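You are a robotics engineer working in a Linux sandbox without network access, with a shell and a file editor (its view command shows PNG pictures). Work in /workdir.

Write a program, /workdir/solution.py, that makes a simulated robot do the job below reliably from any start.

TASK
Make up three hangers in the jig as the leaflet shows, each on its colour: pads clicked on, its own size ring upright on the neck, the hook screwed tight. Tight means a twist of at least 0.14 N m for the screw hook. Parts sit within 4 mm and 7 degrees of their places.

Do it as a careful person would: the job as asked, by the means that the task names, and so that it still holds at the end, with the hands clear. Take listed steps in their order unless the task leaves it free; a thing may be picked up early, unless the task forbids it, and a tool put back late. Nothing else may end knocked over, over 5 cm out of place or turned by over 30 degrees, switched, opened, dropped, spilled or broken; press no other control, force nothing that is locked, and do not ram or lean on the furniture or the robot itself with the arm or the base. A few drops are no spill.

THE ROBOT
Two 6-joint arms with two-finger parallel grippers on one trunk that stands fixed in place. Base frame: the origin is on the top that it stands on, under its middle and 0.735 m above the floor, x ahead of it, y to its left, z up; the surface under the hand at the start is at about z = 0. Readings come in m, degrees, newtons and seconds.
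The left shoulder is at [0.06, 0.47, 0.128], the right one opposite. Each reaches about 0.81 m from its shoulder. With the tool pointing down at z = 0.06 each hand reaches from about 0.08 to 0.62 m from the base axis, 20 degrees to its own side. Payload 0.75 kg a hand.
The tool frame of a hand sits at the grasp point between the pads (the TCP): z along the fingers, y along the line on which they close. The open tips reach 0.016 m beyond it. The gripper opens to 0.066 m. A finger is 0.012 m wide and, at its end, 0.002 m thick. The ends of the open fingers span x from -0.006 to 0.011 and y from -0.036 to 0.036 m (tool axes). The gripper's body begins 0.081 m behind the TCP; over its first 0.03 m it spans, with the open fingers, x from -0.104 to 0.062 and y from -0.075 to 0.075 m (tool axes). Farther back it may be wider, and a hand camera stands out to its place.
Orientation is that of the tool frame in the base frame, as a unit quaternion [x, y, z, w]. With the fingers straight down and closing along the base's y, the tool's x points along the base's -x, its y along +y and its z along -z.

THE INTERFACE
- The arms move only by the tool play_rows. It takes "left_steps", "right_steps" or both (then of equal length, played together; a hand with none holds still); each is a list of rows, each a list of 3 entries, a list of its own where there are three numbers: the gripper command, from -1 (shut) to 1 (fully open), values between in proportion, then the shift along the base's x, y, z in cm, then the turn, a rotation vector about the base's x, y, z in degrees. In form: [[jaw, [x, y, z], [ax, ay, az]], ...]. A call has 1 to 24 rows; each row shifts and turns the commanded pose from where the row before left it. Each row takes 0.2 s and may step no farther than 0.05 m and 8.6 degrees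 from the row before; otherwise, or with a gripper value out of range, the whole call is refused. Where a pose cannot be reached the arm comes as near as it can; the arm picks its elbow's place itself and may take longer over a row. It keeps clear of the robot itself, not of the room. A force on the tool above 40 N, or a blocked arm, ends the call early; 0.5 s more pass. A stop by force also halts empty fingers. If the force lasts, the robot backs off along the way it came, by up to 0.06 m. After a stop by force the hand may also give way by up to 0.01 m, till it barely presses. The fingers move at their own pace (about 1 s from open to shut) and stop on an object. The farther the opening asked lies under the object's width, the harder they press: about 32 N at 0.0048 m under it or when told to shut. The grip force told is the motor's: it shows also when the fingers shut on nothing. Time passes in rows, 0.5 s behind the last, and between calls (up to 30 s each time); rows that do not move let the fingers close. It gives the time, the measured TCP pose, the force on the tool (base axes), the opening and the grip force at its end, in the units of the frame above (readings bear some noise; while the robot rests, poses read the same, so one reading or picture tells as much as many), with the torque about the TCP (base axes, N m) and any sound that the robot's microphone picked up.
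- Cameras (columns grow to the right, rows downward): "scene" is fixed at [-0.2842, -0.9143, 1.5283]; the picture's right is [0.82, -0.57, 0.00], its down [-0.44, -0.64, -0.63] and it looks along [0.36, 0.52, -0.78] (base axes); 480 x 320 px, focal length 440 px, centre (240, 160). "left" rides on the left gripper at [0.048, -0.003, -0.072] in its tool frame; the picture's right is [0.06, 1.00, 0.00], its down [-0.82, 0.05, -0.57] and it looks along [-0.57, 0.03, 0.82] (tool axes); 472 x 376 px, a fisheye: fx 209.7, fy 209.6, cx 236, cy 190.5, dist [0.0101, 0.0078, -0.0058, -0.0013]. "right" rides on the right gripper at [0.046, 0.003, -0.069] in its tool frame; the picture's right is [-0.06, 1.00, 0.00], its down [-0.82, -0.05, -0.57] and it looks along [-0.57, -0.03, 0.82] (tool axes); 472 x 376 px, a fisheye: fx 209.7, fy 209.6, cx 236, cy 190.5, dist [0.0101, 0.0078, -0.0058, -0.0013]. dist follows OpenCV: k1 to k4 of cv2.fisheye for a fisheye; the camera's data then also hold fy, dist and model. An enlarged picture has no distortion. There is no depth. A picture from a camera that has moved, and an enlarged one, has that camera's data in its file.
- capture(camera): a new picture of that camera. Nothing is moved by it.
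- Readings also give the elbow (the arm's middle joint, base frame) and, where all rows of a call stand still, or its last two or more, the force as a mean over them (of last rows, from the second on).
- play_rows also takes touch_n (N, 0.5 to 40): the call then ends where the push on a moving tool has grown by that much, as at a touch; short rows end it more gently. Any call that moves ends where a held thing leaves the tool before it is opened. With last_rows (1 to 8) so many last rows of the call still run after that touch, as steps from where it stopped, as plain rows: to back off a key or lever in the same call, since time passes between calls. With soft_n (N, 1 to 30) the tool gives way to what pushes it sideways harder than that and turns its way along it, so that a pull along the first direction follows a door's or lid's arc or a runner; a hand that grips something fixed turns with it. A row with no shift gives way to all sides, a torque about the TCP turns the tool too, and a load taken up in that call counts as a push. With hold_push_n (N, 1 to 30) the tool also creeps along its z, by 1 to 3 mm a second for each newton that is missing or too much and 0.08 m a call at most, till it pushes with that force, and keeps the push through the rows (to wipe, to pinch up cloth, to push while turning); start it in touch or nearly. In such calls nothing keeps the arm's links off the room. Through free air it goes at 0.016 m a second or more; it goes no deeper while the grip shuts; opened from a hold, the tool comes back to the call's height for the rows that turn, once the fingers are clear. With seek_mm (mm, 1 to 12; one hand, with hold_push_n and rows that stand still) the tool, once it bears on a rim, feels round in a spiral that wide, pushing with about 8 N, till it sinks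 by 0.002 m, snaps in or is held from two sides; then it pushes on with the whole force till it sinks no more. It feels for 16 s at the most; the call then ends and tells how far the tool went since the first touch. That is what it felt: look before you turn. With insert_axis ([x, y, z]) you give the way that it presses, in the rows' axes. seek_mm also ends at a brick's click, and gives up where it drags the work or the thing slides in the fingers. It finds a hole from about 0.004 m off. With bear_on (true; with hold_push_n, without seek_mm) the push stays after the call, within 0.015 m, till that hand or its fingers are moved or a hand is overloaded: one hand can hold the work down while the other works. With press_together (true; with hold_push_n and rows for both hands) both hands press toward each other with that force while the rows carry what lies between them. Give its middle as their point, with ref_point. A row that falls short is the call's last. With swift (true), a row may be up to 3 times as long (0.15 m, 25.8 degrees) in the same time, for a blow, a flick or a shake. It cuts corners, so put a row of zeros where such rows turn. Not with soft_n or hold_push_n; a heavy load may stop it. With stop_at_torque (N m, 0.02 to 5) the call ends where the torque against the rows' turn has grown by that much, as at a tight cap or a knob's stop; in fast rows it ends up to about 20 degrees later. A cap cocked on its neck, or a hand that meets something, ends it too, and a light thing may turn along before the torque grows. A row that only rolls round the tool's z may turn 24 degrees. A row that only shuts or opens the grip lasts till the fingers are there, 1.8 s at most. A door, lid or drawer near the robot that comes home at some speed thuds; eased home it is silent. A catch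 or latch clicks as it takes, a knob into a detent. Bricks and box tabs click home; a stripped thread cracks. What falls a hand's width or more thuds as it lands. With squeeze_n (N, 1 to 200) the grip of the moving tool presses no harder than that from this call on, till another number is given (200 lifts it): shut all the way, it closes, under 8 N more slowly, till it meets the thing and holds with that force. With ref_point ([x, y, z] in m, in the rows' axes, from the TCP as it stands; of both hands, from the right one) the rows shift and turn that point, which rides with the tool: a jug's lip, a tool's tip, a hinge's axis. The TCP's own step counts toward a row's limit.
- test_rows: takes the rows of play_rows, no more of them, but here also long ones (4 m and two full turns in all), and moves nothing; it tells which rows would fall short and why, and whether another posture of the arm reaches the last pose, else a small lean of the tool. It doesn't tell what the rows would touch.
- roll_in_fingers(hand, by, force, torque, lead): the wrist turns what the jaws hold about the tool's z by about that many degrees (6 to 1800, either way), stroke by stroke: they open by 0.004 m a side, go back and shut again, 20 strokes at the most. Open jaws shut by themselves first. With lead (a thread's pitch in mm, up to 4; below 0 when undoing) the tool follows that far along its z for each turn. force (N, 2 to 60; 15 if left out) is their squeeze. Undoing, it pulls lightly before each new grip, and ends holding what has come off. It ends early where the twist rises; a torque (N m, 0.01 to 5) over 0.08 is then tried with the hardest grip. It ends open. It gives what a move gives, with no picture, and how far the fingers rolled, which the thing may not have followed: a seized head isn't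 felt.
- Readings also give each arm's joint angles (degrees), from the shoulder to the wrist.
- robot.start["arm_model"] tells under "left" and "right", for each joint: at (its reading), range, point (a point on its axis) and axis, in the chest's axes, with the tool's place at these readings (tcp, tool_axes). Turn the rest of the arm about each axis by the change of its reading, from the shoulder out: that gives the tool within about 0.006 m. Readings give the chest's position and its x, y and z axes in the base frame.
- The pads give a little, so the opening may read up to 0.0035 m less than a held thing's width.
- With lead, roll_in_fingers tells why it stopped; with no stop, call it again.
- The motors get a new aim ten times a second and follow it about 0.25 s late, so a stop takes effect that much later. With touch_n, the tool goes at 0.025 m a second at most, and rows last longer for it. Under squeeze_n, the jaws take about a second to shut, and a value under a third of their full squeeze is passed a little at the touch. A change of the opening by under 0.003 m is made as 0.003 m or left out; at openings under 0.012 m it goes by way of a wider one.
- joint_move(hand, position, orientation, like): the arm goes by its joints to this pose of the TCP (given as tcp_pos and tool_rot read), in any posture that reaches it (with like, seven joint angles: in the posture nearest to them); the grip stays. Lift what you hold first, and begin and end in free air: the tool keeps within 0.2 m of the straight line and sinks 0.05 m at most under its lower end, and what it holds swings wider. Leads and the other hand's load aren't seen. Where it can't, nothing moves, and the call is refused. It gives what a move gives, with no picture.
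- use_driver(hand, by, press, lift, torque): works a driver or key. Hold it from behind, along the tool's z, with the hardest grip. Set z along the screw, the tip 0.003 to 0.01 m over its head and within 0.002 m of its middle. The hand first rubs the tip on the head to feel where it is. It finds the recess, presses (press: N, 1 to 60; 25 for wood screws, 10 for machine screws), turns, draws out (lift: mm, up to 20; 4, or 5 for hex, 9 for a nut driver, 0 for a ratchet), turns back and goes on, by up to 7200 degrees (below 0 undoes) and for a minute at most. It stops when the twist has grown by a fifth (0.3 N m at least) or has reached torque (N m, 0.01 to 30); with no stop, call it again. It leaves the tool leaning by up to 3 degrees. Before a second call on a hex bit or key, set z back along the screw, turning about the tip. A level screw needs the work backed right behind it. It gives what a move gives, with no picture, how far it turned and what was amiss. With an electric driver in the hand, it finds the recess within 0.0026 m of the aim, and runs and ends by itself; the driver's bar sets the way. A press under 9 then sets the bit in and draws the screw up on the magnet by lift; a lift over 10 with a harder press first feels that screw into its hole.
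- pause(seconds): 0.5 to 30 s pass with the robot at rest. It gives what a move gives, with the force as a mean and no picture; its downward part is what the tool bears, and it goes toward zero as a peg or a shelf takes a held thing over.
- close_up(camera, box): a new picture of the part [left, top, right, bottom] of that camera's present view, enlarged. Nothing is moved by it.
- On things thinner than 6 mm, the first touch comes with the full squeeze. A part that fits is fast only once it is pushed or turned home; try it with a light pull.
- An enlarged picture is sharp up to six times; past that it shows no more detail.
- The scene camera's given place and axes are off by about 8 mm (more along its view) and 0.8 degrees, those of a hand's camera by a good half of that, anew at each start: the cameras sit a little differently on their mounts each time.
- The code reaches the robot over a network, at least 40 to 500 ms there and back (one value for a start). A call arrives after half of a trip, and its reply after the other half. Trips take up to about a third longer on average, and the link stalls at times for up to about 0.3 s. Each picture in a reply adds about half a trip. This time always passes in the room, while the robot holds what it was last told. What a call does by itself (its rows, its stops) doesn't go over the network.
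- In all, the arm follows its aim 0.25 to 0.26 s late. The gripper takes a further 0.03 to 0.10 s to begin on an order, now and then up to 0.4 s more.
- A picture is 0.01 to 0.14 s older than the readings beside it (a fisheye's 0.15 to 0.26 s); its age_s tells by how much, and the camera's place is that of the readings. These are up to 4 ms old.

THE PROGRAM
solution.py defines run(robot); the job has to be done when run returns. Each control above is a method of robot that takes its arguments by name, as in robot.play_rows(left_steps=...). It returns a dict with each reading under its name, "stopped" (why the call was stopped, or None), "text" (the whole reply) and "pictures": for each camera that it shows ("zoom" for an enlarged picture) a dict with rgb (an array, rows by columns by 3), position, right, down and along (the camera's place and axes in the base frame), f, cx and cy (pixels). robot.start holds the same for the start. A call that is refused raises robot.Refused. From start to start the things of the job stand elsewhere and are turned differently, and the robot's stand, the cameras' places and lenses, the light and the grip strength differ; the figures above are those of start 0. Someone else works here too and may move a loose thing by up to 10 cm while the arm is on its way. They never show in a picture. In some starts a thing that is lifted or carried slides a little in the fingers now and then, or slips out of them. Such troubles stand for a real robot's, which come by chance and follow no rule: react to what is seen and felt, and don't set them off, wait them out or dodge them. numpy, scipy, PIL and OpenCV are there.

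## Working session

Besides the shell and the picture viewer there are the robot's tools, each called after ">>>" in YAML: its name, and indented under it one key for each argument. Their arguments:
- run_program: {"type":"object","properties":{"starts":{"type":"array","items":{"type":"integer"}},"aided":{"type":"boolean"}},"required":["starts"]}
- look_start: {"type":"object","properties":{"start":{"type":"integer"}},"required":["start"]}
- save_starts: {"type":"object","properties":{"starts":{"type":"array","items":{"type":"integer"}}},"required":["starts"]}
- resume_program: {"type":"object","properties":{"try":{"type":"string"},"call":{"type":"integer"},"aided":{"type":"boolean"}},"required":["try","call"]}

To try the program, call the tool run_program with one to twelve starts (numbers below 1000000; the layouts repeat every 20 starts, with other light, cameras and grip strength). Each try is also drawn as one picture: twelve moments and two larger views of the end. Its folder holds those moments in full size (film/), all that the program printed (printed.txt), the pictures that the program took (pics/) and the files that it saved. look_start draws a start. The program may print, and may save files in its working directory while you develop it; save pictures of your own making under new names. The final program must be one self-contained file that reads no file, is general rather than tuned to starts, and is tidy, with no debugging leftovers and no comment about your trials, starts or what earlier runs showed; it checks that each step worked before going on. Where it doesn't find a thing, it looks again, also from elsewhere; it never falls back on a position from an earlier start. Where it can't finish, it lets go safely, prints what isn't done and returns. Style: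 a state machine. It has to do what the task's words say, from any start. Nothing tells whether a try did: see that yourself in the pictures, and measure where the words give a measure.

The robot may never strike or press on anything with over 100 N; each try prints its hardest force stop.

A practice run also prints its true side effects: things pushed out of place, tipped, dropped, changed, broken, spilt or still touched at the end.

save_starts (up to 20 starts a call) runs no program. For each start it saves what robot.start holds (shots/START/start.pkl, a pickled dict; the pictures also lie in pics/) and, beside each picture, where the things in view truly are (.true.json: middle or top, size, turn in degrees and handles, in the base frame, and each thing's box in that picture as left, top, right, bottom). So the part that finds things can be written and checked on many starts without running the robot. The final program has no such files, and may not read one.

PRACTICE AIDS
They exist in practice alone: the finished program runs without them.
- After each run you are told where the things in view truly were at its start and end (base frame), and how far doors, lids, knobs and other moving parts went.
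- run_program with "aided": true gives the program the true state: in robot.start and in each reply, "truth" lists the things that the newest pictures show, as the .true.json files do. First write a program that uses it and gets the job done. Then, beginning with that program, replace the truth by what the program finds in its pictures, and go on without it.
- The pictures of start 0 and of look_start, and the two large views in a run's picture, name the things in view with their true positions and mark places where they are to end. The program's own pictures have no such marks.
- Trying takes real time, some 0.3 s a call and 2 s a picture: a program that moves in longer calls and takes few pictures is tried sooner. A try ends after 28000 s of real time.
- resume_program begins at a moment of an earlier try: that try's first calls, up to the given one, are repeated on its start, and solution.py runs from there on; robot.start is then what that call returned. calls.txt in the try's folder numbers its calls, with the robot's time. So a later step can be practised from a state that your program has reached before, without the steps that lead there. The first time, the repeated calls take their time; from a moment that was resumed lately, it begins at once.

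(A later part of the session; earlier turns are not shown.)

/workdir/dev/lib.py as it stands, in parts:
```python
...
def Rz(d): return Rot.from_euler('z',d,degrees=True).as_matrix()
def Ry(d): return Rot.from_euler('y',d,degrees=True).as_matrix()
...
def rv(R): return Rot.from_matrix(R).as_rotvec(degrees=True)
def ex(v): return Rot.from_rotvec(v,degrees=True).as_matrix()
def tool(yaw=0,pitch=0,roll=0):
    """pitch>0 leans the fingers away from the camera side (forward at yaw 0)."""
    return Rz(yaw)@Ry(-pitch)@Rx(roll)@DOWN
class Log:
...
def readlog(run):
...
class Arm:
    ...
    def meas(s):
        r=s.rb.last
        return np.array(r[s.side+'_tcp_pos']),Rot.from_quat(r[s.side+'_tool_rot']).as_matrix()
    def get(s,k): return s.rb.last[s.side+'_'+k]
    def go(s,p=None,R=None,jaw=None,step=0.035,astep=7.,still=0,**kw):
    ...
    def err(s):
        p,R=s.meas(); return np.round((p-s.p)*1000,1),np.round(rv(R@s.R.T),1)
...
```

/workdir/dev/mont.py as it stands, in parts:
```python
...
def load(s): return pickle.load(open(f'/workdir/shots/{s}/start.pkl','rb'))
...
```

View /workdir/view/a.png

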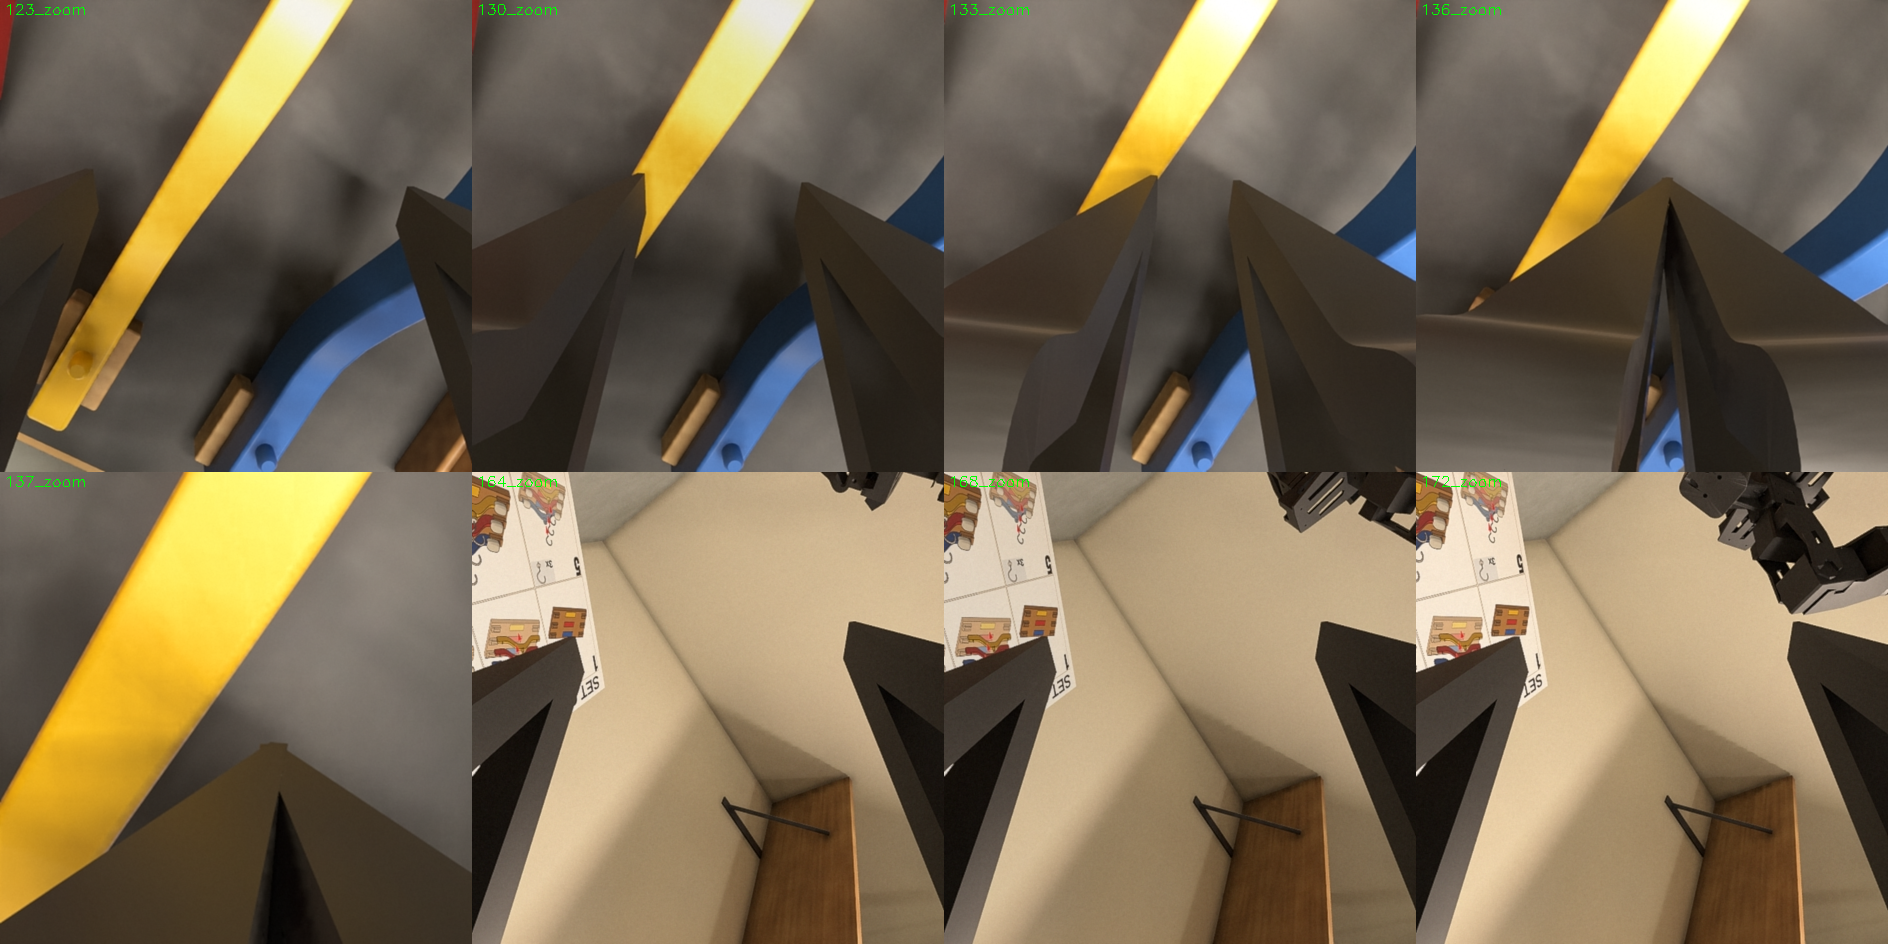

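```bash
cd /workdir/dev; cat > cmdtrack.py <<'E'
from lib import *
import sys
l=readlog(int(sys.argv[1]))
st=l[0][2]
cmd={s:(np.array(st[s+'_tcp_pos']),Rot.from_quat(st[s+'_tool_rot']).as_matrix()) for s in ('left','right')}
for i,(name,kw,r,tag,t) in enumerate(l):
    if name!='play_rows': continue
    for s in ('left','right'):
        if s+'_steps' in kw:
            p,R=cmd[s]
            for row in kw[s+'_steps']:
                p=p+np.array(row[1])/100; R=ex(row[2])@R
            cmd[s]=(p,R)
            pm=np.array(r[s+'_tcp_pos']); Rm=Rot.from_quat(r[s+'_tool_rot']).as_matrix()
            extra=[k+':'+str(v)[:150] for k,v in r.items() if not (k.startswith(('left_','right_','chest','left joints','right joints')) or k in('stopped','text','time','pictures','truth'))]
            print(i,s[0],len(kw[s+'_steps']),np.round(p,3),np.round((pm-p)*1000,1),np.round(rv(Rm@R.T),1),r[s+'_joint angles'],r['stopped'] or '',*extra)
E
python3 cmdtrack.py 5 | head -62
```

```text
1 r 3 [ 0.3  -0.3   0.25] [1.9 2.8 1.1] [0.  0.1 0. ] [35.5, -11.6, 0.0, 98.3, 0.1, 93.4, 35.5] 
2 l 7 [0.346 0.081 0.154] [-0.   1.3  1.8] [ 0.  -0.1  0.4] [48.0, 44.3, 0.0, 38.9, 15.3, 117.3, 51.6] 
4 l 7 [0.387 0.182 0.216] [ 2.7 -1.3 -5.8] [0.3 0.8 0.2] [41.5, 26.1, 0.0, 57.6, -0.5, 109.4, 40.8] 
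6 l 6 [0.372 0.08  0.227] [ 6.  45.9 -5.3] [ 1.4 -6.6 -0.3] [44.0, 40.8, 0.0, 30.6, 9.2, 125.0, 47.6]  left hand out of reach, approached as far as the arm can:row 2 (row 2: joint 5 at its end (1 is at the shoulder); short by 0.009 m and 1.0 degrees)
8 l 9 [0.276 0.259 0.199] [ 5.9 42.2 -1.6] [ 1.8 -6.   0.7] [33.3, -9.4, 0.0, 107.0, 5.4, 90.8, 33.9] 
10 l 20 [0.269 0.201 0.208] [ 2.8 47.1 -0.9] [-5.8  2.9  1.4] [45.7, -8.2, 0.0, 103.3, 1.0, 87.4, -66.2] 
12 l 22 [0.397 0.206 0.209] [-26.8  41.6  -1.9] [ 5.5  5.5 29. ] [36.6, 6.7, 0.0, 85.8, -1.8, 90.9, -175.1]  left hand out of reach, approached as far as the arm can:row 16 (row 16: joint 6 at its end (1 is at the shoulder); short by 0.007 m and 7.0 degrees)
14 l 24 [0.358 0.158 0.178] [-24.5  40.7   2. ] [-11.   -4.7  27. ] [49.4, 3.5, 0.0, 95.6, -9.1, 78.0, -9.2] 
15 l 1 [0.358 0.158 0.178] [-24.5  40.7   1.8] [-11.   -4.7  27. ] [49.4, 3.5, 0.0, 95.6, -9.1, 78.0, -9.2] 
17 l 24 [0.304 0.171 0.179] [-24.5  40.3  -3.8] [ 6.2  4.7 29.6] [50.9, -2.6, 0.0, 103.2, -2.2, 80.0, -175.0] 
18 l 3 [0.304 0.171 0.179] [-25.1  41.   -4. ] [ 6.4  4.7 29.4] [50.9, -2.7, 0.0, 103.4, -2.2, 80.0, -175.1] 
20 l 23 [0.384 0.089 0.206] [-105.   123.8  -31.1] [ 19.  -29.4 158.1] [50.9, -2.7, 0.0, 103.4, -2.2, 80.0, -175.1]  left hand out of reach, approached as far as the arm can:row 1 (row 1: joint 6 at its end (1 is at the shoulder); short by 0.006 m and 7.0 degrees)
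22 l 18 [0.286 0.263 0.155] [-105.7  122.1  -24. ] [-15.6  13.8 159.9] [53.6, -44.6, 0.0, 145.8, -13.8, 75.2, -70.8] 
24 l 15 [0.369 0.077 0.155] [-108.8  126.8  -28.9] [  5.8  15.4 160.8] [53.1, -9.8, 0.0, 122.2, -0.3, 53.7, -155.1] 
26 l 17 [0.337 0.09  0.21 ] [-82.  115.7 -77.4] [   4.8   11.4 -126.8] [53.0, -9.8, 0.0, 120.3, 1.3, 57.9, -175.0]  left hand out of reach, approached as far as the arm can:row 4 (row 4: joint 6 at its end (1 is at the shoulder); short by 0.004 m and 7.0 degrees)
28 l 13 [0.266 0.189 0.233] [-80.6 112.2 -68.5] [   7.4    0.8 -127.5] [70.0, -34.4, 0.0, 135.1, -18.4, 72.0, -86.9] 
30 l 9 [0.314 0.186 0.24 ] [-82.3 113.3 -67.8] [  39.3  -16.6 -120.4] [69.2, -31.7, 0.0, 135.9, -32.7, 67.3, -45.9] 
32 l 13 [0.325 0.159 0.221] [-83.5 115.2 -71.9] [   6.8    2.7 -127.8] [56.5, -6.9, 0.0, 115.2, -12.4, 85.0, -7.2] 
34 l 6 [0.39  0.094 0.216] [-83.6 113.7 -73.3] [  19.9   33.7 -121.4] [60.5, 14.9, 0.0, 93.4, -25.3, 94.2, -13.5] 
36 l 24 [0.38  0.294 0.236] [-78.7  59.6 -75.6] [ 10.5   3.7 -83.7] [27.7, -29.1, 0.0, 132.9, -3.2, 55.7, -175.0]  left hand out of reach, approached as far as the arm can:row 18 (row 18: joint 6 at its end (1 is at the shoulder); short by 0.003 m and 2.0 degrees)
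37 l 3 [0.38  0.294 0.236] [-79.3  60.  -76. ] [ 10.3   3.9 -83.7] [27.6, -29.2, 0.0, 133.0, -3.1, 56.0, -175.2] 
39 l 24 [0.373 0.144 0.171] [-74.4 210.1 -10.9] [-10.7 -19.9  63.1] [27.8, -29.2, 0.0, 133.0, -3.0, 56.1, -175.2]  left hand out of reach, approached as far as the arm can:row 1 (row 1: joint 6 at its end (1 is at the shoulder); short by 0.006 m and 6.0 degrees)
40 l 1 [0.373 0.144 0.171] [-74.5 210.1 -10.9] [-10.7 -19.9  63.1] [27.8, -29.2, 0.0, 133.0, -3.0, 56.2, -175.2] 
42 l 24 [0.331 0.133 0.234] [-32.7 219.6 -73.7] [   1.7    9.1 -146.4] [28.5, -29.2, 0.0, 133.0, -3.5, 56.2, -175.0]  left hand out of reach, approached as far as the arm can:row 1 (row 1: joint 6 at its end (1 is at the shoulder); short by 0.003 m and 7.0 degrees)
43 l 1 [0.331 0.133 0.234] [-33.3 219.4 -74. ] [   1.4    9.2 -146.8] [28.5, -29.2, 0.0, 133.0, -3.3, 56.3, -175.4] 
45 l 16 [0.254 0.216 0.151] [-27.1 212.7 -64.8] [  44.8   18.  -143.6] [59.2, -32.5, 0.0, 156.9, -41.5, 67.6, -42.5]  left hand out of reach, approached as far as the arm can:row 13 (row 13: the arm would meet the robot's body; short by 0.008 m and 5.0 degrees)
47 l 14 [0.26  0.252 0.156] [-30.6 214.9 -67. ] [   3.8   18.9 -150.6] [21.8, -15.9, 0.0, 139.4, -18.0, 77.7, -18.2] 
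49 l 9 [0.334 0.078 0.172] [-28.7 216.6 -67.9] [  -5.1   61.6 -138.4] [44.3, 20.1, 0.0, 97.4, -13.7, 102.9, 10.5] 
51 l 16 [0.3  0.3  0.25] [-30.3 213.7 -71.7] [  52.7   -4.2 -141.9] [-13.3, -55.3, 0.0, 148.3, 2.2, 47.5, -163.9] 
52 r 6 [ 0.269 -0.219  0.203] [ 0.6 -0.6  5.4] [ 0.3 -0.6 -0.2] [43.9, -5.7, 0.0, 101.0, 10.1, 85.9, 43.6] 
54 r 5 [ 0.334 -0.219  0.187] [-3.3 -1.9 -0.1] [-0.1  0.2 -0.3] [41.3, 1.4, 0.0, 96.3, 2.4, 81.3, 41.3] 
56 r 5 [ 0.394 -0.197  0.2  ] [ 0.1 -3.  -0. ] [-0.2 -0.3 -0.4] [34.6, 14.9, 0.0, 76.3, 9.6, 90.6, 35.3] 
58 r 7 [ 0.272 -0.186  0.232] [ 5.3 -0.1 -2.1] [-0.3 -0.4 -0.1] [41.5, 6.9, 0.0, 84.4, 20.5, 101.7, 44.9] 
60 r 8 [ 0.374 -0.297  0.183] [-1.2 -0.2  0.7] [-0.1  0.1 -0.2] [19.6, 9.6, 0.0, 89.3, 16.9, 96.7, 40.4] 
62 r 10 [ 0.355 -0.067  0.161] [-1.7 -0.8 -0.5] [-1.  -0.3  0.6] [53.5, 38.2, 0.0, 45.8, 0.9, 105.3, 107.5] 
64 r 7 [ 0.314 -0.163  0.238] [ 2.2  3.7 -4.6] [-1.2  0.1 -0. ] [50.3, 12.2, 0.0, 73.3, 0.3, 99.6, 79.0] 
66 r 8 [ 0.379 -0.085  0.196] [-1.4 -2.5 -2.3] [-1.7  0.2 -0.1] [45.8, 19.6, 0.0, 71.2, 11.4, 77.9, 101.1] 
68 r 7 [ 0.277 -0.054  0.223] [  1.3  -1.1 -12.8] [-2.3  0.2 -0. ] [61.7, 16.3, 0.0, 72.0, 1.3, 83.6, 106.1] 
70 r 24 [ 0.362 -0.072  0.172] [-5.9  6.5 -0.1] [  3.9  -1.7 -20.3] [56.1, 51.2, 0.0, 20.6, -6.9, 124.0, -28.1]  right hand out of reach, approached as far as the arm can:row 20 (row 20: joint 5 at its end (1 is at the shoulder); short by 0.006 m and 7.0 degrees)
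71 r 1 [ 0.362 -0.072  0.172] [-6.3  6.  -2. ] [  3.5  -1.5 -20.2] [56.1, 51.2, 0.0, 21.0, -6.9, 124.0, -28.1] 
73 r 11 [ 0.275 -0.189  0.232] [-10.5   3.    3.4] [  2.7   0.  -20. ] [51.1, 1.2, 0.0, 87.5, 5.6, 96.1, 19.9] 
75 r 21 [ 0.329 -0.153  0.158] [-12.7  -1.8   6.4] [ -2.3  -6.9 -19.3] [56.1, 11.2, 0.0, 88.4, -10.8, 82.9, 150.4] 
77 r 10 [ 0.366 -0.074  0.203] [-25.2 -27.3  -9.7] [-13.   -0.   -5.3] [52.7, 17.8, 0.0, 72.8, 0.0, 85.2, 175.2]  right hand out of reach, approached as far as the arm can:row 5 (row 5: joint 6 at its end (1 is at the shoulder); short by 0.004 m and 2.0 degrees)
79 r 24 [ 0.279 -0.138  0.204] [-22.9 -25.2 -10.3] [11.5 -2.  -3.2] [60.6, -6.1, 0.0, 104.4, -6.2, 70.5, 25.1] 
80 r 2 [ 0.279 -0.138  0.204] [-23.  -25.3 -10.3] [11.5 -2.  -3.2] [60.6, -6.1, 0.0, 104.5, -6.2, 70.5, 25.1] 
82 r 11 [ 0.362 -0.25   0.185] [-24.9 -29.   -8.7] [ 3.9 -8.8 -7.7] [25.5, 0.8, 0.0, 100.8, 15.5, 86.2, 30.7] 
84 r 18 [ 0.309 -0.055  0.193] [-24.2 -27.5 -10.7] [-11.   -5.6  -4.9] [66.3, 24.3, 0.0, 66.6, -14.9, 98.6, 168.8] 
86 r 24 [ 0.269 -0.279  0.156] [ 16.7 189.2  23.4] [-12.6  16.2 148. ] [65.4, 24.3, 0.0, 67.0, -13.9, 99.8, 175.3]  right hand out of reach, approached as far as the arm can:row 2 (row 2: joint 6 at its end (1 is at the shoulder); short by 0.008 m and 6.0 degrees)
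87 r 3 [ 0.269 -0.279  0.156] [ 16.7 189.   23.4] [-12.5  16.3 148. ] [65.4, 24.3, 0.0, 67.0, -13.9, 99.8, 175.3] 
89 r 18 [ 0.275 -0.111  0.179] [10.9 20.2  1.2] [  -6.4  -23.9 -109.1] [65.4, 24.3, 0.0, 67.1, -13.9, 100.0, 175.3]  right hand out of reach, approached as far as the arm can:row 1 (row 1: joint 6 at its end (1 is at the shoulder); short by 0.011 m and 6.0 degrees)
91 r 9 [ 0.368 -0.274  0.202] [13.5 18.5 -3.2] [ -36.8  -11.1 -106. ] [35.2, 14.0, 0.0, 78.1, -3.1, 100.4, 143.9] 
93 r 6 [ 0.398 -0.249  0.237] [10.7 19.   3.2] [  -2.4  -22.5 -109.4] [42.9, 14.7, 0.0, 70.2, -18.1, 98.7, 154.0] 
95 r 15 [ 0.34  -0.117  0.232] [13.4 18.4  2. ] [  -3.3  -43.3 -103.3] [56.3, 33.5, 0.0, 40.7, -12.1, 114.6, 87.0] 
97 r 18 [ 0.299 -0.031  0.22 ] [ 45.6 -42.5   8.9] [-20.3 -15.7 -32.5] [58.5, 44.0, 0.0, 22.5, -12.4, 124.5, 114.4]  right hand out of reach, approached as far as the arm can:row 5 (row 5: joint 5 at its end (1 is at the shoulder); short by 0.007 m and 7.0 degrees)
99 r 8 [ 0.3  -0.3   0.25] [ 43.1 -41.9  12.3] [ -4.9 -21.6 -35. ] [37.1, -15.9, 0.0, 103.0, -20.1, 84.5, 72.9] 
100 l 8 [0.34 0.13 0.15] [-28.9 218.3 -69.7] [  15.2   -3.7 -150.2] [41.2, -15.3, 0.0, 140.4, -31.5, 45.2, -88.4] 
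101 l 7 [0.34 0.13 0.15] [-28.6 217.9 -69.3] [  15.3   -3.9 -150.2] [41.2, -15.2, 0.0, 140.4, -31.4, 45.2, -88.4] 
104 l 7 [0.34 0.13 0.15] [-27.8 216.2 -69.1] [  15.5   -4.5 -150.4] [41.3, -15.2, 0.0, 140.3, -31.6, 44.8, -88.2] 
107 l 7 [0.34 0.13 0.15] [-27.9 216.5 -69.2] [  15.3   -4.  -150.2] [41.3, -15.1, 0.0, 140.3, -31.5, 45.0, -88.2] 
110 l 7 [0.34 0.13 0.15] [-28.  215.7 -68.7] [  15.5   -4.1 -150.5] [41.6, -15.1, 0.0, 140.2, -31.6, 45.0, -88.1] 
113 l 7 [0.34 0.13 0.15] [-28.  215.6 -68.8] [  15.5   -4.3 -150.5] [41.5, -15.1, 0.0, 140.2, -31.5, 45.0, -88.3] 
117 l 6 [0.3  0.3  0.25] [-28.1 212.7 -72.2] [  53.    -4.5 -141.7] [-13.2, -54.8, 0.0, 148.3, 2.7, 46.8, -164.0] 
```

```bash
cd /workdir/dev; cat > kin0.py <<'E'
from lib import *
l=readlog(5); st=l[0][2]
def fk(m,q):
    R=np.eye(3); t=np.zeros(3)
    for j in range(7):
        a=np.array(m['axis'][j]); 
        if not a.any(): continue
        Rj=ex(a/np.linalg.norm(a)*(q[j]-m['at'][j])); c=np.array(m['point'][j])
        t=R@(c-Rj@c)+t; R=R@Rj
    return R@m['tcp']+t+st['chest position'], R@np.array(m['tool_axes']).T
for s in ('left','right'):
    m=st['arm_model'][s]
    e=[]
    for name,kw,r,_,_ in l:
        if name=='play_rows':
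            p,R=fk(m,r[s+'_joint angles'])
            e.append(np.r_[(p-r[s+'_tcp_pos'])*1000,rv(R@Rot.from_quat(r[s+'_tool_rot']).as_matrix().T)])
    print(np.round(np.mean(e,0),2),np.round(np.std(e,0),2),np.round(np.abs(e).max(0),2))
    # zero configuration
    R=np.eye(3); t=np.zeros(3)
    for j in range(7):
        a=np.array(m['axis'][j]); 
        if not a.any(): continue
        c=np.array(m['point'][j]); print(j,np.round(R@c+t,4),np.round(R@a,4))
        Rj=ex(a/np.linalg.norm(a)*(0-m['at'][j])); 
        t=R@(c-Rj@c)+t; R=R@Rj
    print(np.round(R@m['tcp']+t,4)); print(np.round(R@np.array(m['tool_axes']).T,3))
import pickle
for s in range(20):
    d=pickle.load(open(f'/workdir/shots/{s}/start.pkl','rb'))
    print(s,d['chest position'],d['arm_model']['left']['point'][1],d['arm_model']['right']['point'][1],d['pictures']['left']['f'],d['pictures']['left']['cx'],d['pictures']['left']['cy'],d['pictures']['left']['dist'],d['pictures']['right']['f'],d['left_grip_width'])
E
python3 kin0.py
```

```text
[-0.14  0.4  -0.07  0.   -0.01 -0.01] [0.21 0.18 0.29 0.06 0.07 0.06] [0.49 0.81 0.65 0.17 0.15 0.15]
0 [ 0.06   0.47  -0.048] [ 0.  0. -1.]
1 [ 0.06  0.47 -0.  ] [1.e-04 1.e+00 0.e+00]
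3 [0.1195 0.47   0.3   ] [ 1.e-04  1.e+00 -0.e+00]
4 [0.1195 0.47   0.5   ] [ 1.e-04  0.e+00 -1.e+00]
5 [0.1195 0.47   0.6001] [ 1.e-04  1.e+00 -0.e+00]
6 [0.1195 0.47   0.7049] [ 0.e+00 -1.e-04 -1.e+00]
[0.1195 0.47   0.7998]
[[ 1.     0.001 -0.001]
 [-0.001  1.     0.   ]
 [ 0.001 -0.     1.   ]]
[-0.11  0.43 -0.06 -0.01 -0.01 -0.  ] [0.2  0.21 0.27 0.06 0.06 0.05] [0.71 0.99 0.74 0.16 0.13 0.12]
0 [ 0.06  -0.47  -0.048] [0. 0. 1.]
1 [ 0.06 -0.47  0.  ] [-1.e-04  1.e+00  0.e+00]
3 [ 0.1196 -0.47    0.3001] [-1.e-04  1.e+00 -0.e+00]
4 [ 0.1196 -0.47    0.5   ] [-1.0000e-04 -0.0000e+00  1.0001e+00]
5 [ 0.1196 -0.47    0.6001] [-1.e-04  1.e+00  0.e+00]
6 [ 0.1196 -0.47    0.7048] [0.e+00 1.e-04 1.e+00]
[ 0.1196 -0.47    0.7998]
[[ 1.    -0.001 -0.001]
 [ 0.001  1.     0.   ]
 [ 0.001 -0.     1.   ]]
0 [-0.0001, -0.0001, 0.1279] [0.06, 0.47, 0.0] [0.06, -0.47, 0.0] 209.7 236.0 190.5 [ 0.0101  0.0078 -0.0058 -0.0013] 209.7 0.066
1 [-0.0001, 0.0001, 0.1281] [0.06, 0.47, 0.0] [0.06, -0.47, 0.0] 209.7 236.0 190.5 [ 0.0101  0.0078 -0.0058 -0.0013] 209.7 0.066
2 [-0.0, 0.0001, 0.128] [0.06, 0.47, 0.0] [0.06, -0.47, 0.0] 209.7 236.0 190.5 [ 0.0101  0.0078 -0.0058 -0.0013] 209.7 0.0659
3 [-0.0001, 0.0001, 0.1279] [0.06, 0.47, 0.0] [0.06, -0.47, 0.0] 209.7 236.0 190.5 [ 0.0101  0.0078 -0.0058 -0.0013] 209.7 0.0659
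4 [0.0, -0.0001, 0.1281] [0.06, 0.47, 0.0] [0.06, -0.47, 0.0] 209.7 236.0 190.5 [ 0.0101  0.0078 -0.0058 -0.0013] 209.7 0.066
5 [-0.0002, -0.0, 0.128] [0.06, 0.47, 0.0] [0.06, -0.47, 0.0] 209.7 236.0 190.5 [ 0.0101  0.0078 -0.0058 -0.0013] 209.7 0.066
6 [-0.0001, 0.0001, 0.1279] [0.06, 0.47, 0.0] [0.06, -0.47, 0.0] 209.7 236.0 190.5 [ 0.0101  0.0078 -0.0058 -0.0013] 209.7 0.066
7 [-0.0002, -0.0001, 0.128] [0.06, 0.47, 0.0] [0.06, -0.47, 0.0] 209.7 236.0 190.5 [ 0.0101  0.0078 -0.0058 -0.0013] 209.7 0.066
8 [-0.0001, 0.0004, 0.1279] [0.06, 0.47, 0.0] [0.06, -0.47, 0.0] 209.7 236.0 190.5 [ 0.0101  0.0078 -0.0058 -0.0013] 209.7 0.0661
9 [0.0001, 0.0, 0.1279] [0.06, 0.47, 0.0] [0.06, -0.47, 0.0] 209.7 236.0 190.5 [ 0.0101  0.0078 -0.0058 -0.0013] 209.7 0.0659
10 [-0.0001, -0.0, 0.1281] [0.06, 0.47, 0.0] [0.06, -0.47, 0.0] 209.7 236.0 190.5 [ 0.0101  0.0078 -0.0058 -0.0013] 209.7 0.066
11 [-0.0002, -0.0002, 0.128] [0.06, 0.47, 0.0] [0.06, -0.47, 0.0] 209.7 236.0 190.5 [ 0.0101  0.0078 -0.0058 -0.0013] 209.7 0.0659
12 [-0.0001, 0.0001, 0.1282] [0.06, 0.47, 0.0] [0.06, -0.47, 0.0] 209.7 236.0 190.5 [ 0.0101  0.0078 -0.0058 -0.0013] 209.7 0.066
13 [-0.0, 0.0, 0.128] [0.06, 0.47, 0.0] [0.06, -0.47, 0.0] 209.7 236.0 190.5 [ 0.0101  0.0078 -0.0058 -0.0013] 209.7 0.0659
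14 [0.0001, 0.0001, 0.128] [0.06, 0.47, 0.0] [0.06, -0.47, 0.0] 209.7 236.0 190.5 [ 0.0101  0.0078 -0.0058 -0.0013] 209.7 0.0661
15 [-0.0, -0.0, 0.1281] [0.06, 0.47, 0.0] [0.06, -0.47, 0.0] 209.7 236.0 190.5 [ 0.0101  0.0078 -0.0058 -0.0013] 209.7 0.066
16 [-0.0, -0.0001, 0.1279] [0.06, 0.47, 0.0] [0.06, -0.47, 0.0] 209.7 236.0 190.5 [ 0.0101  0.0078 -0.0058 -0.0013] 209.7 0.0659
17 [0.0001, -0.0001, 0.1279] [0.06, 0.47, 0.0] [0.06, -0.47, 0.0] 209.7 236.0 190.5 [ 0.0101  0.0078 -0.0058 -0.0013] 209.7 0.0661
18 [0.0001, 0.0002, 0.128] [0.06, 0.47, 0.0] [0.06, -0.47, 0.0] 209.7 236.0 190.5 [ 0.0101  0.0078 -0.0058 -0.0013] 209.7 0.066
19 [0.0001, 0.0001, 0.1281] [0.06, 0.47, 0.0] [0.06, -0.47, 0.0] 209.7 236.0 190.5 [ 0.0101  0.0078 -0.0058 -0.0013] 209.7 0.066
```

```bash
cd /workdir && cat >> dev/lib.py <<'E'
UP=np.hypot(0.05955,0.3); BEND=math.degrees(math.atan2(0.05955,0.3))
LO=np.array([-175,-104,2,-175,-105,-175.]); HI=np.array([175,70,178,175,126,175.])
def sgn(side): return 1. if side=='right' else -1.
def shoulder(side): return np.array([0.06,-0.47*sgn(side),0.128])
def joints(side,r):
    q=np.delete(np.array(r[side+'_joint angles'],float),2); q[[0,3,5]]*=sgn(side); return q
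def fk(side,q):
    A=Rz(q[0]); B=A@Ry(q[1]); C=B@Ry(q[2]); R=C@Rz(q[3])@Ry(q[4])@Rz(q[5])
    return shoulder(side)+B@[0.05955,0,0.3]+C@[0,0,0.3]+R@[0,0,0.1997],R
def ik(side,p,R,like=None):
    w=p-R[:,2]*0.1997-shoulder(side); r=np.hypot(w[0],w[1]); d=np.linalg.norm(w)
    c=(d*d-UP*UP-0.09)/(2*UP*0.3)
    if abs(c)>1: return None
    e=math.acos(c); q1=math.degrees(math.atan2(w[1],w[0]))
    q2=math.degrees(math.atan2(r,w[2])-math.atan2(0.3*math.sin(e),UP+0.3*c))-BEND; q3=math.degrees(e)+BEND
    M=(Rz(q1)@Ry(q2+q3)).T@R
    q5=math.degrees(math.acos(np.clip(M[2,2],-1,1)))
    return np.array([q1,q2,q3,math.degrees(math.atan2(M[1,2],M[0,2])),q5,math.degrees(math.atan2(M[2,1],-M[2,0]))])
def qrows(A,qs):
    rows=[]
    for q in qs:
        p,R=fk(A.side,q); rows.append([A.jaw,list(map(float,(p-A.p)*100)),list(map(float,rv(R@A.R.T)))]); A.p,A.R=p,R
    return rows
def qplay(A,qs,**kw):
    rows=qrows(A,qs)
    for i in range(0,len(rows),24):
        r=A.rb.play_rows(**{A.side+'_steps':rows[i:i+24]},**kw)
        if r['stopped'] or 'out of reach' in r['text']: print('PROBLEM',A.rb.n,r['stopped'],[k for k in r if 'reach' in k])
    return r
def qgo(A,q,still=3,**kw):
    q0=ik(A.side,A.p,A.R); n=max(1,int(np.ceil(np.abs(q-q0).max()/5)))
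    while True:
        qs=[q0+(q-q0)*k/n for k in range(n+1)]; T=[fk(A.side,x) for x in qs]
        if all(np.linalg.norm(a[0]-b[0])<0.04 and np.linalg.norm(rv(a[1]@b[1].T))<8 for a,b in zip(T,T[1:])): break
        n+=1
    return qplay(A,qs[1:]+[q]*still,**kw)
E
cat > solution.py <<'E'
import sys; sys.path.insert(0,'/workdir/dev')
from lib import *
def run(robot):
    rb=Log(robot); L=Arm(rb,'left'); R=Arm(rb,'right')
    R.go([0.30,-0.30,0.25],tool())
    q0=ik('left',np.array([0.35,0.12,0.13]),tool(0,0))
    qgo(L,q0)
    out=[]
    def rec(q,tag):
        out.append((tag,q.copy(),joints('left',rb.last),ik('left',*L.meas()),rb.last['time'],L.get('ft_force')))
    rec(q0,'a')
    for j in range(6):
        st=0.15 if j<3 else 0.25
        for k in list(range(1,11))+list(range(9,-11,-1))+list(range(-9,1)):
            q=q0.copy(); q[j]+=k*st; qplay(L,[q,q]); rec(q,f'j{j}')
    for k in range(5):
        rb.pause(seconds=3); rec(q0,'pause')
    rng=np.random.default_rng(1)
    for t in range(12):
        q=q0+rng.uniform(-2,2,6); qgo(L,q); rec(q,'direct')
        amp=np.array([1.0,1.5,1.5,2,2,2])
        n=10 if t%2 else 5
        qs=[]
        for k in range(2*n):
            qs+= [q+amp*(1-k/(2*n))*(-1)**k]*(1 if t%2 else 2)
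        qplay(L,qs+[q]*3); rec(q,f'dither{n}')
    pickle.dump(out,open('out.pkl','wb'))
E
```

```text
(no output)
```

>>> run_program:
  starts: [8]

```text
start 8: the program crashed; ended at 253 s after 249 calls; force stops 0; side effects: none; picture: runs/006_start8/film.png
truly, at the start (base frame, m): yellow hanger middle [0.37, 0.367, 0.055], turned 0.0 degrees; yellow size ring middle [0.296, -0.327, 0.019], turned -29.0 degrees; red hanger middle [0.37, 0.429, 0.055], turned 0.0 degrees; red size ring middle [0.201, -0.331, 0.014], turned -39.0 degrees; blue hanger middle [0.37, 0.305, 0.055], turned 0.0 degrees; blue size ring middle [0.543, -0.205, 0.014], turned -63.0 degrees; screw hook middle [0.521, 0.055, 0.013], turned -115.0 degrees; shoulder pad middle [0.215, 0.153, 0.022], turned 79.0 degrees; shoulder pad middle [0.358, -0.345, 0.017], turned -146.0 degrees; screw hook middle [0.373, -0.255, 0.018], turned -117.0 degrees; shoulder pad middle [0.434, -0.344, 0.017], turned 168.0 degrees; shoulder pad middle [0.188, -0.015, 0.017], turned 63.0 degrees; screw hook middle [0.506, -0.288, 0.018], turned -45.0 degrees; shoulder pad middle [0.314, -0.262, 0.022], turned -37.0 degrees; shoulder pad middle [0.196, -0.245, 0.018], turned 171.0 degrees; hanger jig middle [0.37, 0.09, 0.027], turned -90.0 degrees
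truly, at the end (base frame, m): yellow hanger middle [0.37, 0.367, 0.055], turned 0.0 degrees; yellow size ring middle [0.296, -0.327, 0.019], turned -29.0 degrees; red hanger middle [0.37, 0.429, 0.055], turned 0.0 degrees; red size ring middle [0.201, -0.331, 0.014], turned -39.0 degrees; blue hanger middle [0.37, 0.305, 0.055], turned 0.0 degrees; blue size ring middle [0.543, -0.205, 0.014], turned -63.0 degrees; screw hook middle [0.521, 0.055, 0.013], turned -115.0 degrees; shoulder pad middle [0.215, 0.153, 0.022], turned 79.0 degrees; shoulder pad middle [0.358, -0.345, 0.017], turned -146.0 degrees; screw hook middle [0.373, -0.255, 0.018], turned -117.0 degrees; shoulder pad middle [0.434, -0.344, 0.017], turned 168.0 degrees; shoulder pad middle [0.188, -0.015, 0.017], turned 63.0 degrees; screw hook middle [0.506, -0.288, 0.018], turned -45.0 degrees; shoulder pad middle [0.314, -0.262, 0.022], turned -37.0 degrees; shoulder pad middle [0.196, -0.245, 0.018], turned 171.0 degrees; hanger jig middle [0.37, 0.09, 0.027], turned -90.0 degrees
Traceback (most recent call last):
  File "solution.py", line 26, in run
    qplay(L,qs+[q]*3); rec(q,f'dither{n}')
    ~~~~~^^^^^^^^^^^^
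  File "/workdir/dev/lib.py", line 93, in qplay
    r=A.rb.play_rows(**{A.side+'_steps':rows[i:i+24]},**kw)
  File "/workdir/dev/lib.py", line 21, in call
    r=getattr(s.robot,name)(**kw); s.n+=1
Refused: row 3 steps farther than a row can; nothing moved
```

```bash
cd /workdir/dev; cat > an1.py <<'E'
from lib import *
l=readlog(6); st=l[0][2]
p,R=np.array(st['left_tcp_pos']),Rot.from_quat(st['left_tool_rot']).as_matrix()
np.set_printoptions(suppress=True,linewidth=200,precision=2)
Q=[];M=[]
for name,kw,r,_,t in l[1:]:
    for row in kw.get('left_steps',[]):
        p=p+np.array(row[1])/100; R=ex(row[2])@R
    Q.append(ik('left',p,R)); M.append(joints('left',r))
Q=np.array(Q);M=np.array(M)
print(l[-1][4]-l[0][4], Q[1], M[1]-Q[1])
for j in range(6):
    s=slice(2+40*j,2+40*j+40)
    print(j,'cmd ',(Q[s,j]-Q[1,j])[::2]); print(j,'meas',(M[s,j]-Q[1,j])[::2]); print('   all err at end',(M-Q)[s][-1])
print((M-Q)[242:])
E
python3 an1.py
```

```text
152.2414722442627 [-50.36  20.39  80.9    0.    78.71 -50.36] [-0.04  0.71 -0.1  -0.    0.29  0.16]
0 cmd  [ 0.15  0.45  0.75  1.05  1.35  1.35  1.05  0.75  0.45  0.15 -0.15 -0.45 -0.75 -1.05 -1.35 -1.35 -1.05 -0.75 -0.45 -0.15]
0 meas [ 0.06  0.26  0.76  1.06  1.16  1.36  1.36  0.96  0.56  0.26  0.26 -0.24 -0.54 -0.84 -1.14 -1.24 -1.24 -0.94 -0.64 -0.34]
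   all err at end [-0.24 -0.09  0.4   0.1   0.09  0.06]
1 cmd  [ 0.15  0.45  0.75  1.05  1.35  1.35  1.05  0.75  0.45  0.15 -0.15 -0.45 -0.75 -1.05 -1.35 -1.35 -1.05 -0.75 -0.45 -0.15]
1 meas [-0.19 -0.19 -0.09  0.21  0.31  0.41  0.41  0.41  0.41  0.41  0.41  0.01 -0.29 -0.39 -0.89 -0.99 -0.99 -0.99 -0.99 -0.99]
   all err at end [ 0.06 -0.89  0.5  -0.1  -0.31  0.26]
2 cmd  [ 0.15  0.45  0.75  1.05  1.35  1.35  1.05  0.75  0.45  0.15 -0.15 -0.45 -0.75 -1.05 -1.35 -1.35 -1.05 -0.75 -0.45 -0.15]
2 meas [ 0.6  0.6  1.2  1.4  1.7  1.8  1.8  1.2  1.1  1.   0.7  0.4  0.1 -0.4 -0.8 -0.9 -0.6 -0.4 -0.2  0.2]
   all err at end [ 0.06 -0.49  0.4  -0.2  -0.31  0.16]
3 cmd  [ 0.25  0.75  1.25  1.75  2.25  2.25  1.75  1.25  0.75  0.25 -0.25 -0.75 -1.25 -1.75 -2.25 -2.25 -1.75 -1.25 -0.75 -0.25]
3 meas [ 0.1  0.4  0.9  1.4  1.9  2.3  2.   1.4  0.8  0.4 -0.2 -0.8 -1.1 -1.5 -2.2 -2.2 -2.  -1.5 -1.  -0.5]
   all err at end [ 0.06 -0.49  0.7  -0.5  -0.21 -0.04]
4 cmd  [ 0.25  0.75  1.25  1.75  2.25  2.25  1.75  1.25  0.75  0.25 -0.25 -0.75 -1.25 -1.75 -2.25 -2.25 -1.75 -1.25 -0.75 -0.25]
4 meas [ 0.19  0.29  0.69  1.59  1.59  2.39  2.09  1.39  0.99  0.79  0.49 -0.41 -1.01 -1.31 -1.71 -2.01 -2.11 -1.81 -1.31 -0.21]
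   all err at end [ 0.06 -0.39  0.5  -0.1  -0.21 -0.14]
5 cmd  [ 0.25  0.75  1.25  1.75  2.25  2.25  1.75  1.25  0.75  0.25 -0.25 -0.75 -1.25 -1.75 -2.25 -2.25 -1.75 -1.25 -0.75 -0.25]
5 meas [ 0.36  0.56  1.06  1.76  2.16  2.36  2.06  1.76  1.26  0.76  0.16 -0.34 -0.64 -1.24 -1.84 -2.14 -1.84 -1.54 -0.94 -0.34]
   all err at end [ 0.06 -0.39  0.4  -0.1   0.09 -0.34]
[[ 0.06 -0.39  0.4  -0.1   0.09 -0.34]
 [ 0.06 -0.29  0.3  -0.1   0.19 -0.34]
 [ 0.06 -0.29  0.3  -0.1   0.19 -0.24]
 [ 0.06 -0.29  0.3  -0.1   0.19 -0.24]
 [ 0.06 -0.29  0.2  -0.2   0.19 -0.24]
 [ 0.01 -0.69  0.62 -0.39  0.25  0.16]]
```

```bash
cd /workdir && cat > solution.py <<'E'
import sys; sys.path.insert(0,'/workdir/dev')
from lib import *
def run(robot):
    rb=Log(robot); L=Arm(rb,'left'); R=Arm(rb,'right')
    R.go([0.30,-0.30,0.25],tool())
    q0=ik('left',np.array([0.35,0.12,0.13]),tool(0,0))
    qgo(L,q0)
    out=[]
    def rec(q,tag):
        out.append((tag,q.copy(),joints('left',rb.last),L.err(),rb.last['time'],L.get('ft_force')))
    rng=np.random.default_rng(1)
    for t in range(8):
        q=q0+rng.uniform(-3,3,6); qgo(L,q); rec(q,'direct')
        rb.pause(seconds=1); rec(q,'pause')
        qplay(L,[q]*2); rec(q,'still')
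        qplay(L,[q]*2); rec(q,'still')
        amp=np.array([0.6,1.2,-1.2,1,1,1])
        n=8 if t%2 else 4
        qs=[]
        for k in range(2*n):
            qs+= [q+amp*(1-k/(2*n))*(-1)**k]*(1 if t%2 else 2)
        qplay(L,qs+[q]*3); rec(q,f'dither{n}')
    pickle.dump(out,open('out.pkl','wb'))
    print(time.time())
E
```

```text
(no output)
```

>>> run_program:
  starts: [8,17,3]

```text
start 8: the program ran to its end; ended at 78 s after 42 calls; force stops 0; side effects: none; picture: runs/007_start8/film.png
truly, at the start (base frame, m): yellow hanger middle [0.37, 0.367, 0.055], turned 0.0 degrees; yellow size ring middle [0.296, -0.327, 0.019], turned -29.0 degrees; red hanger middle [0.37, 0.429, 0.055], turned 0.0 degrees; red size ring middle [0.201, -0.331, 0.014], turned -39.0 degrees; blue hanger middle [0.37, 0.305, 0.055], turned 0.0 degrees; blue size ring middle [0.543, -0.205, 0.014], turned -63.0 degrees; screw hook middle [0.521, 0.055, 0.013], turned -115.0 degrees; shoulder pad middle [0.215, 0.153, 0.022], turned 79.0 degrees; shoulder pad middle [0.358, -0.345, 0.017], turned -146.0 degrees; screw hook middle [0.373, -0.255, 0.018], turned -117.0 degrees; shoulder pad middle [0.434, -0.344, 0.017], turned 168.0 degrees; shoulder pad middle [0.188, -0.015, 0.017], turned 63.0 degrees; screw hook middle [0.506, -0.288, 0.018], turned -45.0 degrees; shoulder pad middle [0.314, -0.262, 0.022], turned -37.0 degrees; shoulder pad middle [0.196, -0.245, 0.018], turned 171.0 degrees; hanger jig middle [0.37, 0.09, 0.027], turned -90.0 degrees
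truly, at the end (base frame, m): yellow hanger middle [0.37, 0.367, 0.055], turned 0.0 degrees; yellow size ring middle [0.296, -0.327, 0.019], turned -29.0 degrees; red hanger middle [0.37, 0.429, 0.055], turned 0.0 degrees; red size ring middle [0.201, -0.331, 0.014], turned -39.0 degrees; blue hanger middle [0.37, 0.305, 0.055], turned 0.0 degrees; blue size ring middle [0.543, -0.205, 0.014], turned -63.0 degrees; screw hook middle [0.521, 0.055, 0.013], turned -115.0 degrees; shoulder pad middle [0.215, 0.153, 0.022], turned 79.0 degrees; shoulder pad middle [0.358, -0.345, 0.017], turned -146.0 degrees; screw hook middle [0.373, -0.255, 0.018], turned -117.0 degrees; shoulder pad middle [0.434, -0.344, 0.017], turned 168.0 degrees; shoulder pad middle [0.188, -0.015, 0.017], turned 63.0 degrees; screw hook middle [0.506, -0.288, 0.018], turned -45.0 degrees; shoulder pad middle [0.314, -0.262, 0.022], turned -37.0 degrees; shoulder pad middle [0.196, -0.245, 0.018], turned 171.0 degrees; hanger jig middle [0.37, 0.09, 0.027], turned -90.0 degrees
1798502210.5978413

start 17: the program ran to its end; ended at 79 s after 42 calls; force stops 0; side effects: none; picture: runs/007_start17/film.png
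truly, at the start (base frame, m): yellow hanger middle [0.37, 0.367, 0.055], turned 0.0 degrees; yellow size ring middle [0.308, -0.327, 0.019], turned 132.0 degrees; red hanger middle [0.37, 0.429, 0.055], turned 0.0 degrees; red size ring middle [0.525, 0.129, 0.019], turned 83.0 degrees; blue hanger middle [0.37, 0.305, 0.055], turned 0.0 degrees; blue size ring middle [0.207, -0.101, 0.019], turned 165.0 degrees; screw hook middle [0.187, 0.038, 0.012], turned 149.0 degrees; shoulder pad middle [0.267, -0.214, 0.022], turned 89.0 degrees; shoulder pad middle [0.48, -0.328, 0.022], turned 64.0 degrees; screw hook middle [0.406, -0.146, 0.018], turned -101.0 degrees; shoulder pad middle [0.478, -0.162, 0.022], turned 77.0 degrees; shoulder pad middle [0.197, -0.334, 0.017], turned -162.0 degrees; screw hook middle [0.197, -0.271, 0.011], turned 171.0 degrees; shoulder pad middle [0.327, -0.207, 0.022], turned 141.0 degrees; shoulder pad middle [0.39, -0.31, 0.022], turned -127.0 degrees; hanger jig middle [0.37, 0.09, 0.027], turned -90.0 degrees
truly, at the end (base frame, m): yellow hanger middle [0.37, 0.367, 0.055], turned 0.0 degrees; yellow size ring middle [0.308, -0.327, 0.019], turned 132.0 degrees; red hanger middle [0.37, 0.429, 0.055], turned 0.0 degrees; red size ring middle [0.525, 0.129, 0.019], turned 83.0 degrees; blue hanger middle [0.37, 0.305, 0.055], turned 0.0 degrees; blue size ring middle [0.207, -0.101, 0.019], turned 165.0 degrees; screw hook middle [0.187, 0.038, 0.012], turned 149.0 degrees; shoulder pad middle [0.267, -0.214, 0.022], turned 89.0 degrees; shoulder pad middle [0.48, -0.328, 0.022], turned 64.0 degrees; screw hook middle [0.406, -0.146, 0.018], turned -101.0 degrees; shoulder pad middle [0.478, -0.162, 0.022], turned 77.0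 degrees; shoulder pad middle [0.197, -0.334, 0.017], turned -162.0 degrees; screw hook middle [0.197, -0.271, 0.011], turned 171.0 degrees; shoulder pad middle [0.327, -0.207, 0.022], turned 141.0 degrees; shoulder pad middle [0.39, -0.31, 0.022], turned -127.0 degrees; hanger jig middle [0.37, 0.09, 0.027], turned -90.0 degrees
1798502210.942508

start 3: the program ran to its end; ended at 86 s after 42 calls; force stops 0; side effects: none; picture: runs/007_start3/film.png
truly, at the start (base frame, m): yellow hanger middle [0.37, 0.267, 0.055], turned 0.0 degrees; yellow size ring middle [0.353, -0.244, 0.019], turned 82.0 degrees; red hanger middle [0.355, 0.404, 0.051], turned -166.0 degrees; red size ring middle [0.187, -0.002, 0.013], turned -81.0 degrees; blue hanger middle [0.37, 0.205, 0.055], turned 0.0 degrees; blue size ring middle [0.446, -0.209, 0.019], turned -54.0 degrees; screw hook middle [0.233, -0.113, 0.018], turned -25.0 degrees; shoulder pad middle [0.206, -0.217, 0.022], turned 70.0 degrees; shoulder pad middle [0.545, -0.427, 0.017], turned -85.0 degrees; screw hook middle [0.456, -0.33, 0.018], turned -65.0 degrees; shoulder pad middle [0.251, -0.352, 0.022], turned -60.0 degrees; shoulder pad middle [0.396, -0.308, 0.022], turned 21.0 degrees; screw hook middle [0.516, -0.356, 0.018], turned 20.0 degrees; shoulder pad middle [0.252, -0.427, 0.022], turned -145.0 degrees; shoulder pad middle [0.391, -0.397, 0.022], turned 70.0 degrees; hanger jig middle [0.37, -0.01, 0.027], turned -90.0 degrees
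truly, at the end (base frame, m): yellow hanger middle [0.37, 0.267, 0.055], turned 0.0 degrees; yellow size ring middle [0.353, -0.244, 0.019], turned 82.0 degrees; red hanger middle [0.355, 0.404, 0.051], turned -166.0 degrees; red size ring middle [0.187, -0.002, 0.013], turned -81.0 degrees; blue hanger middle [0.37, 0.205, 0.055], turned 0.0 degrees; blue size ring middle [0.446, -0.209, 0.019], turned -54.0 degrees; screw hook middle [0.233, -0.113, 0.018], turned -25.0 degrees; shoulder pad middle [0.206, -0.217, 0.022], turned 70.0 degrees; shoulder pad middle [0.545, -0.427, 0.017], turned -85.0 degrees; screw hook middle [0.456, -0.33, 0.018], turned -65.0 degrees; shoulder pad middle [0.251, -0.352, 0.022], turned -60.0 degrees; shoulder pad middle [0.396, -0.308, 0.022], turned 21.0 degrees; screw hook middle [0.516, -0.356, 0.018], turned 20.0 degrees; shoulder pad middle [0.252, -0.427, 0.022], turned -145.0 degrees; shoulder pad middle [0.391, -0.397, 0.022], turned 70.0 degrees; hanger jig middle [0.37, -0.01, 0.027], turned -90.0 degrees
1798502215.6716435
```

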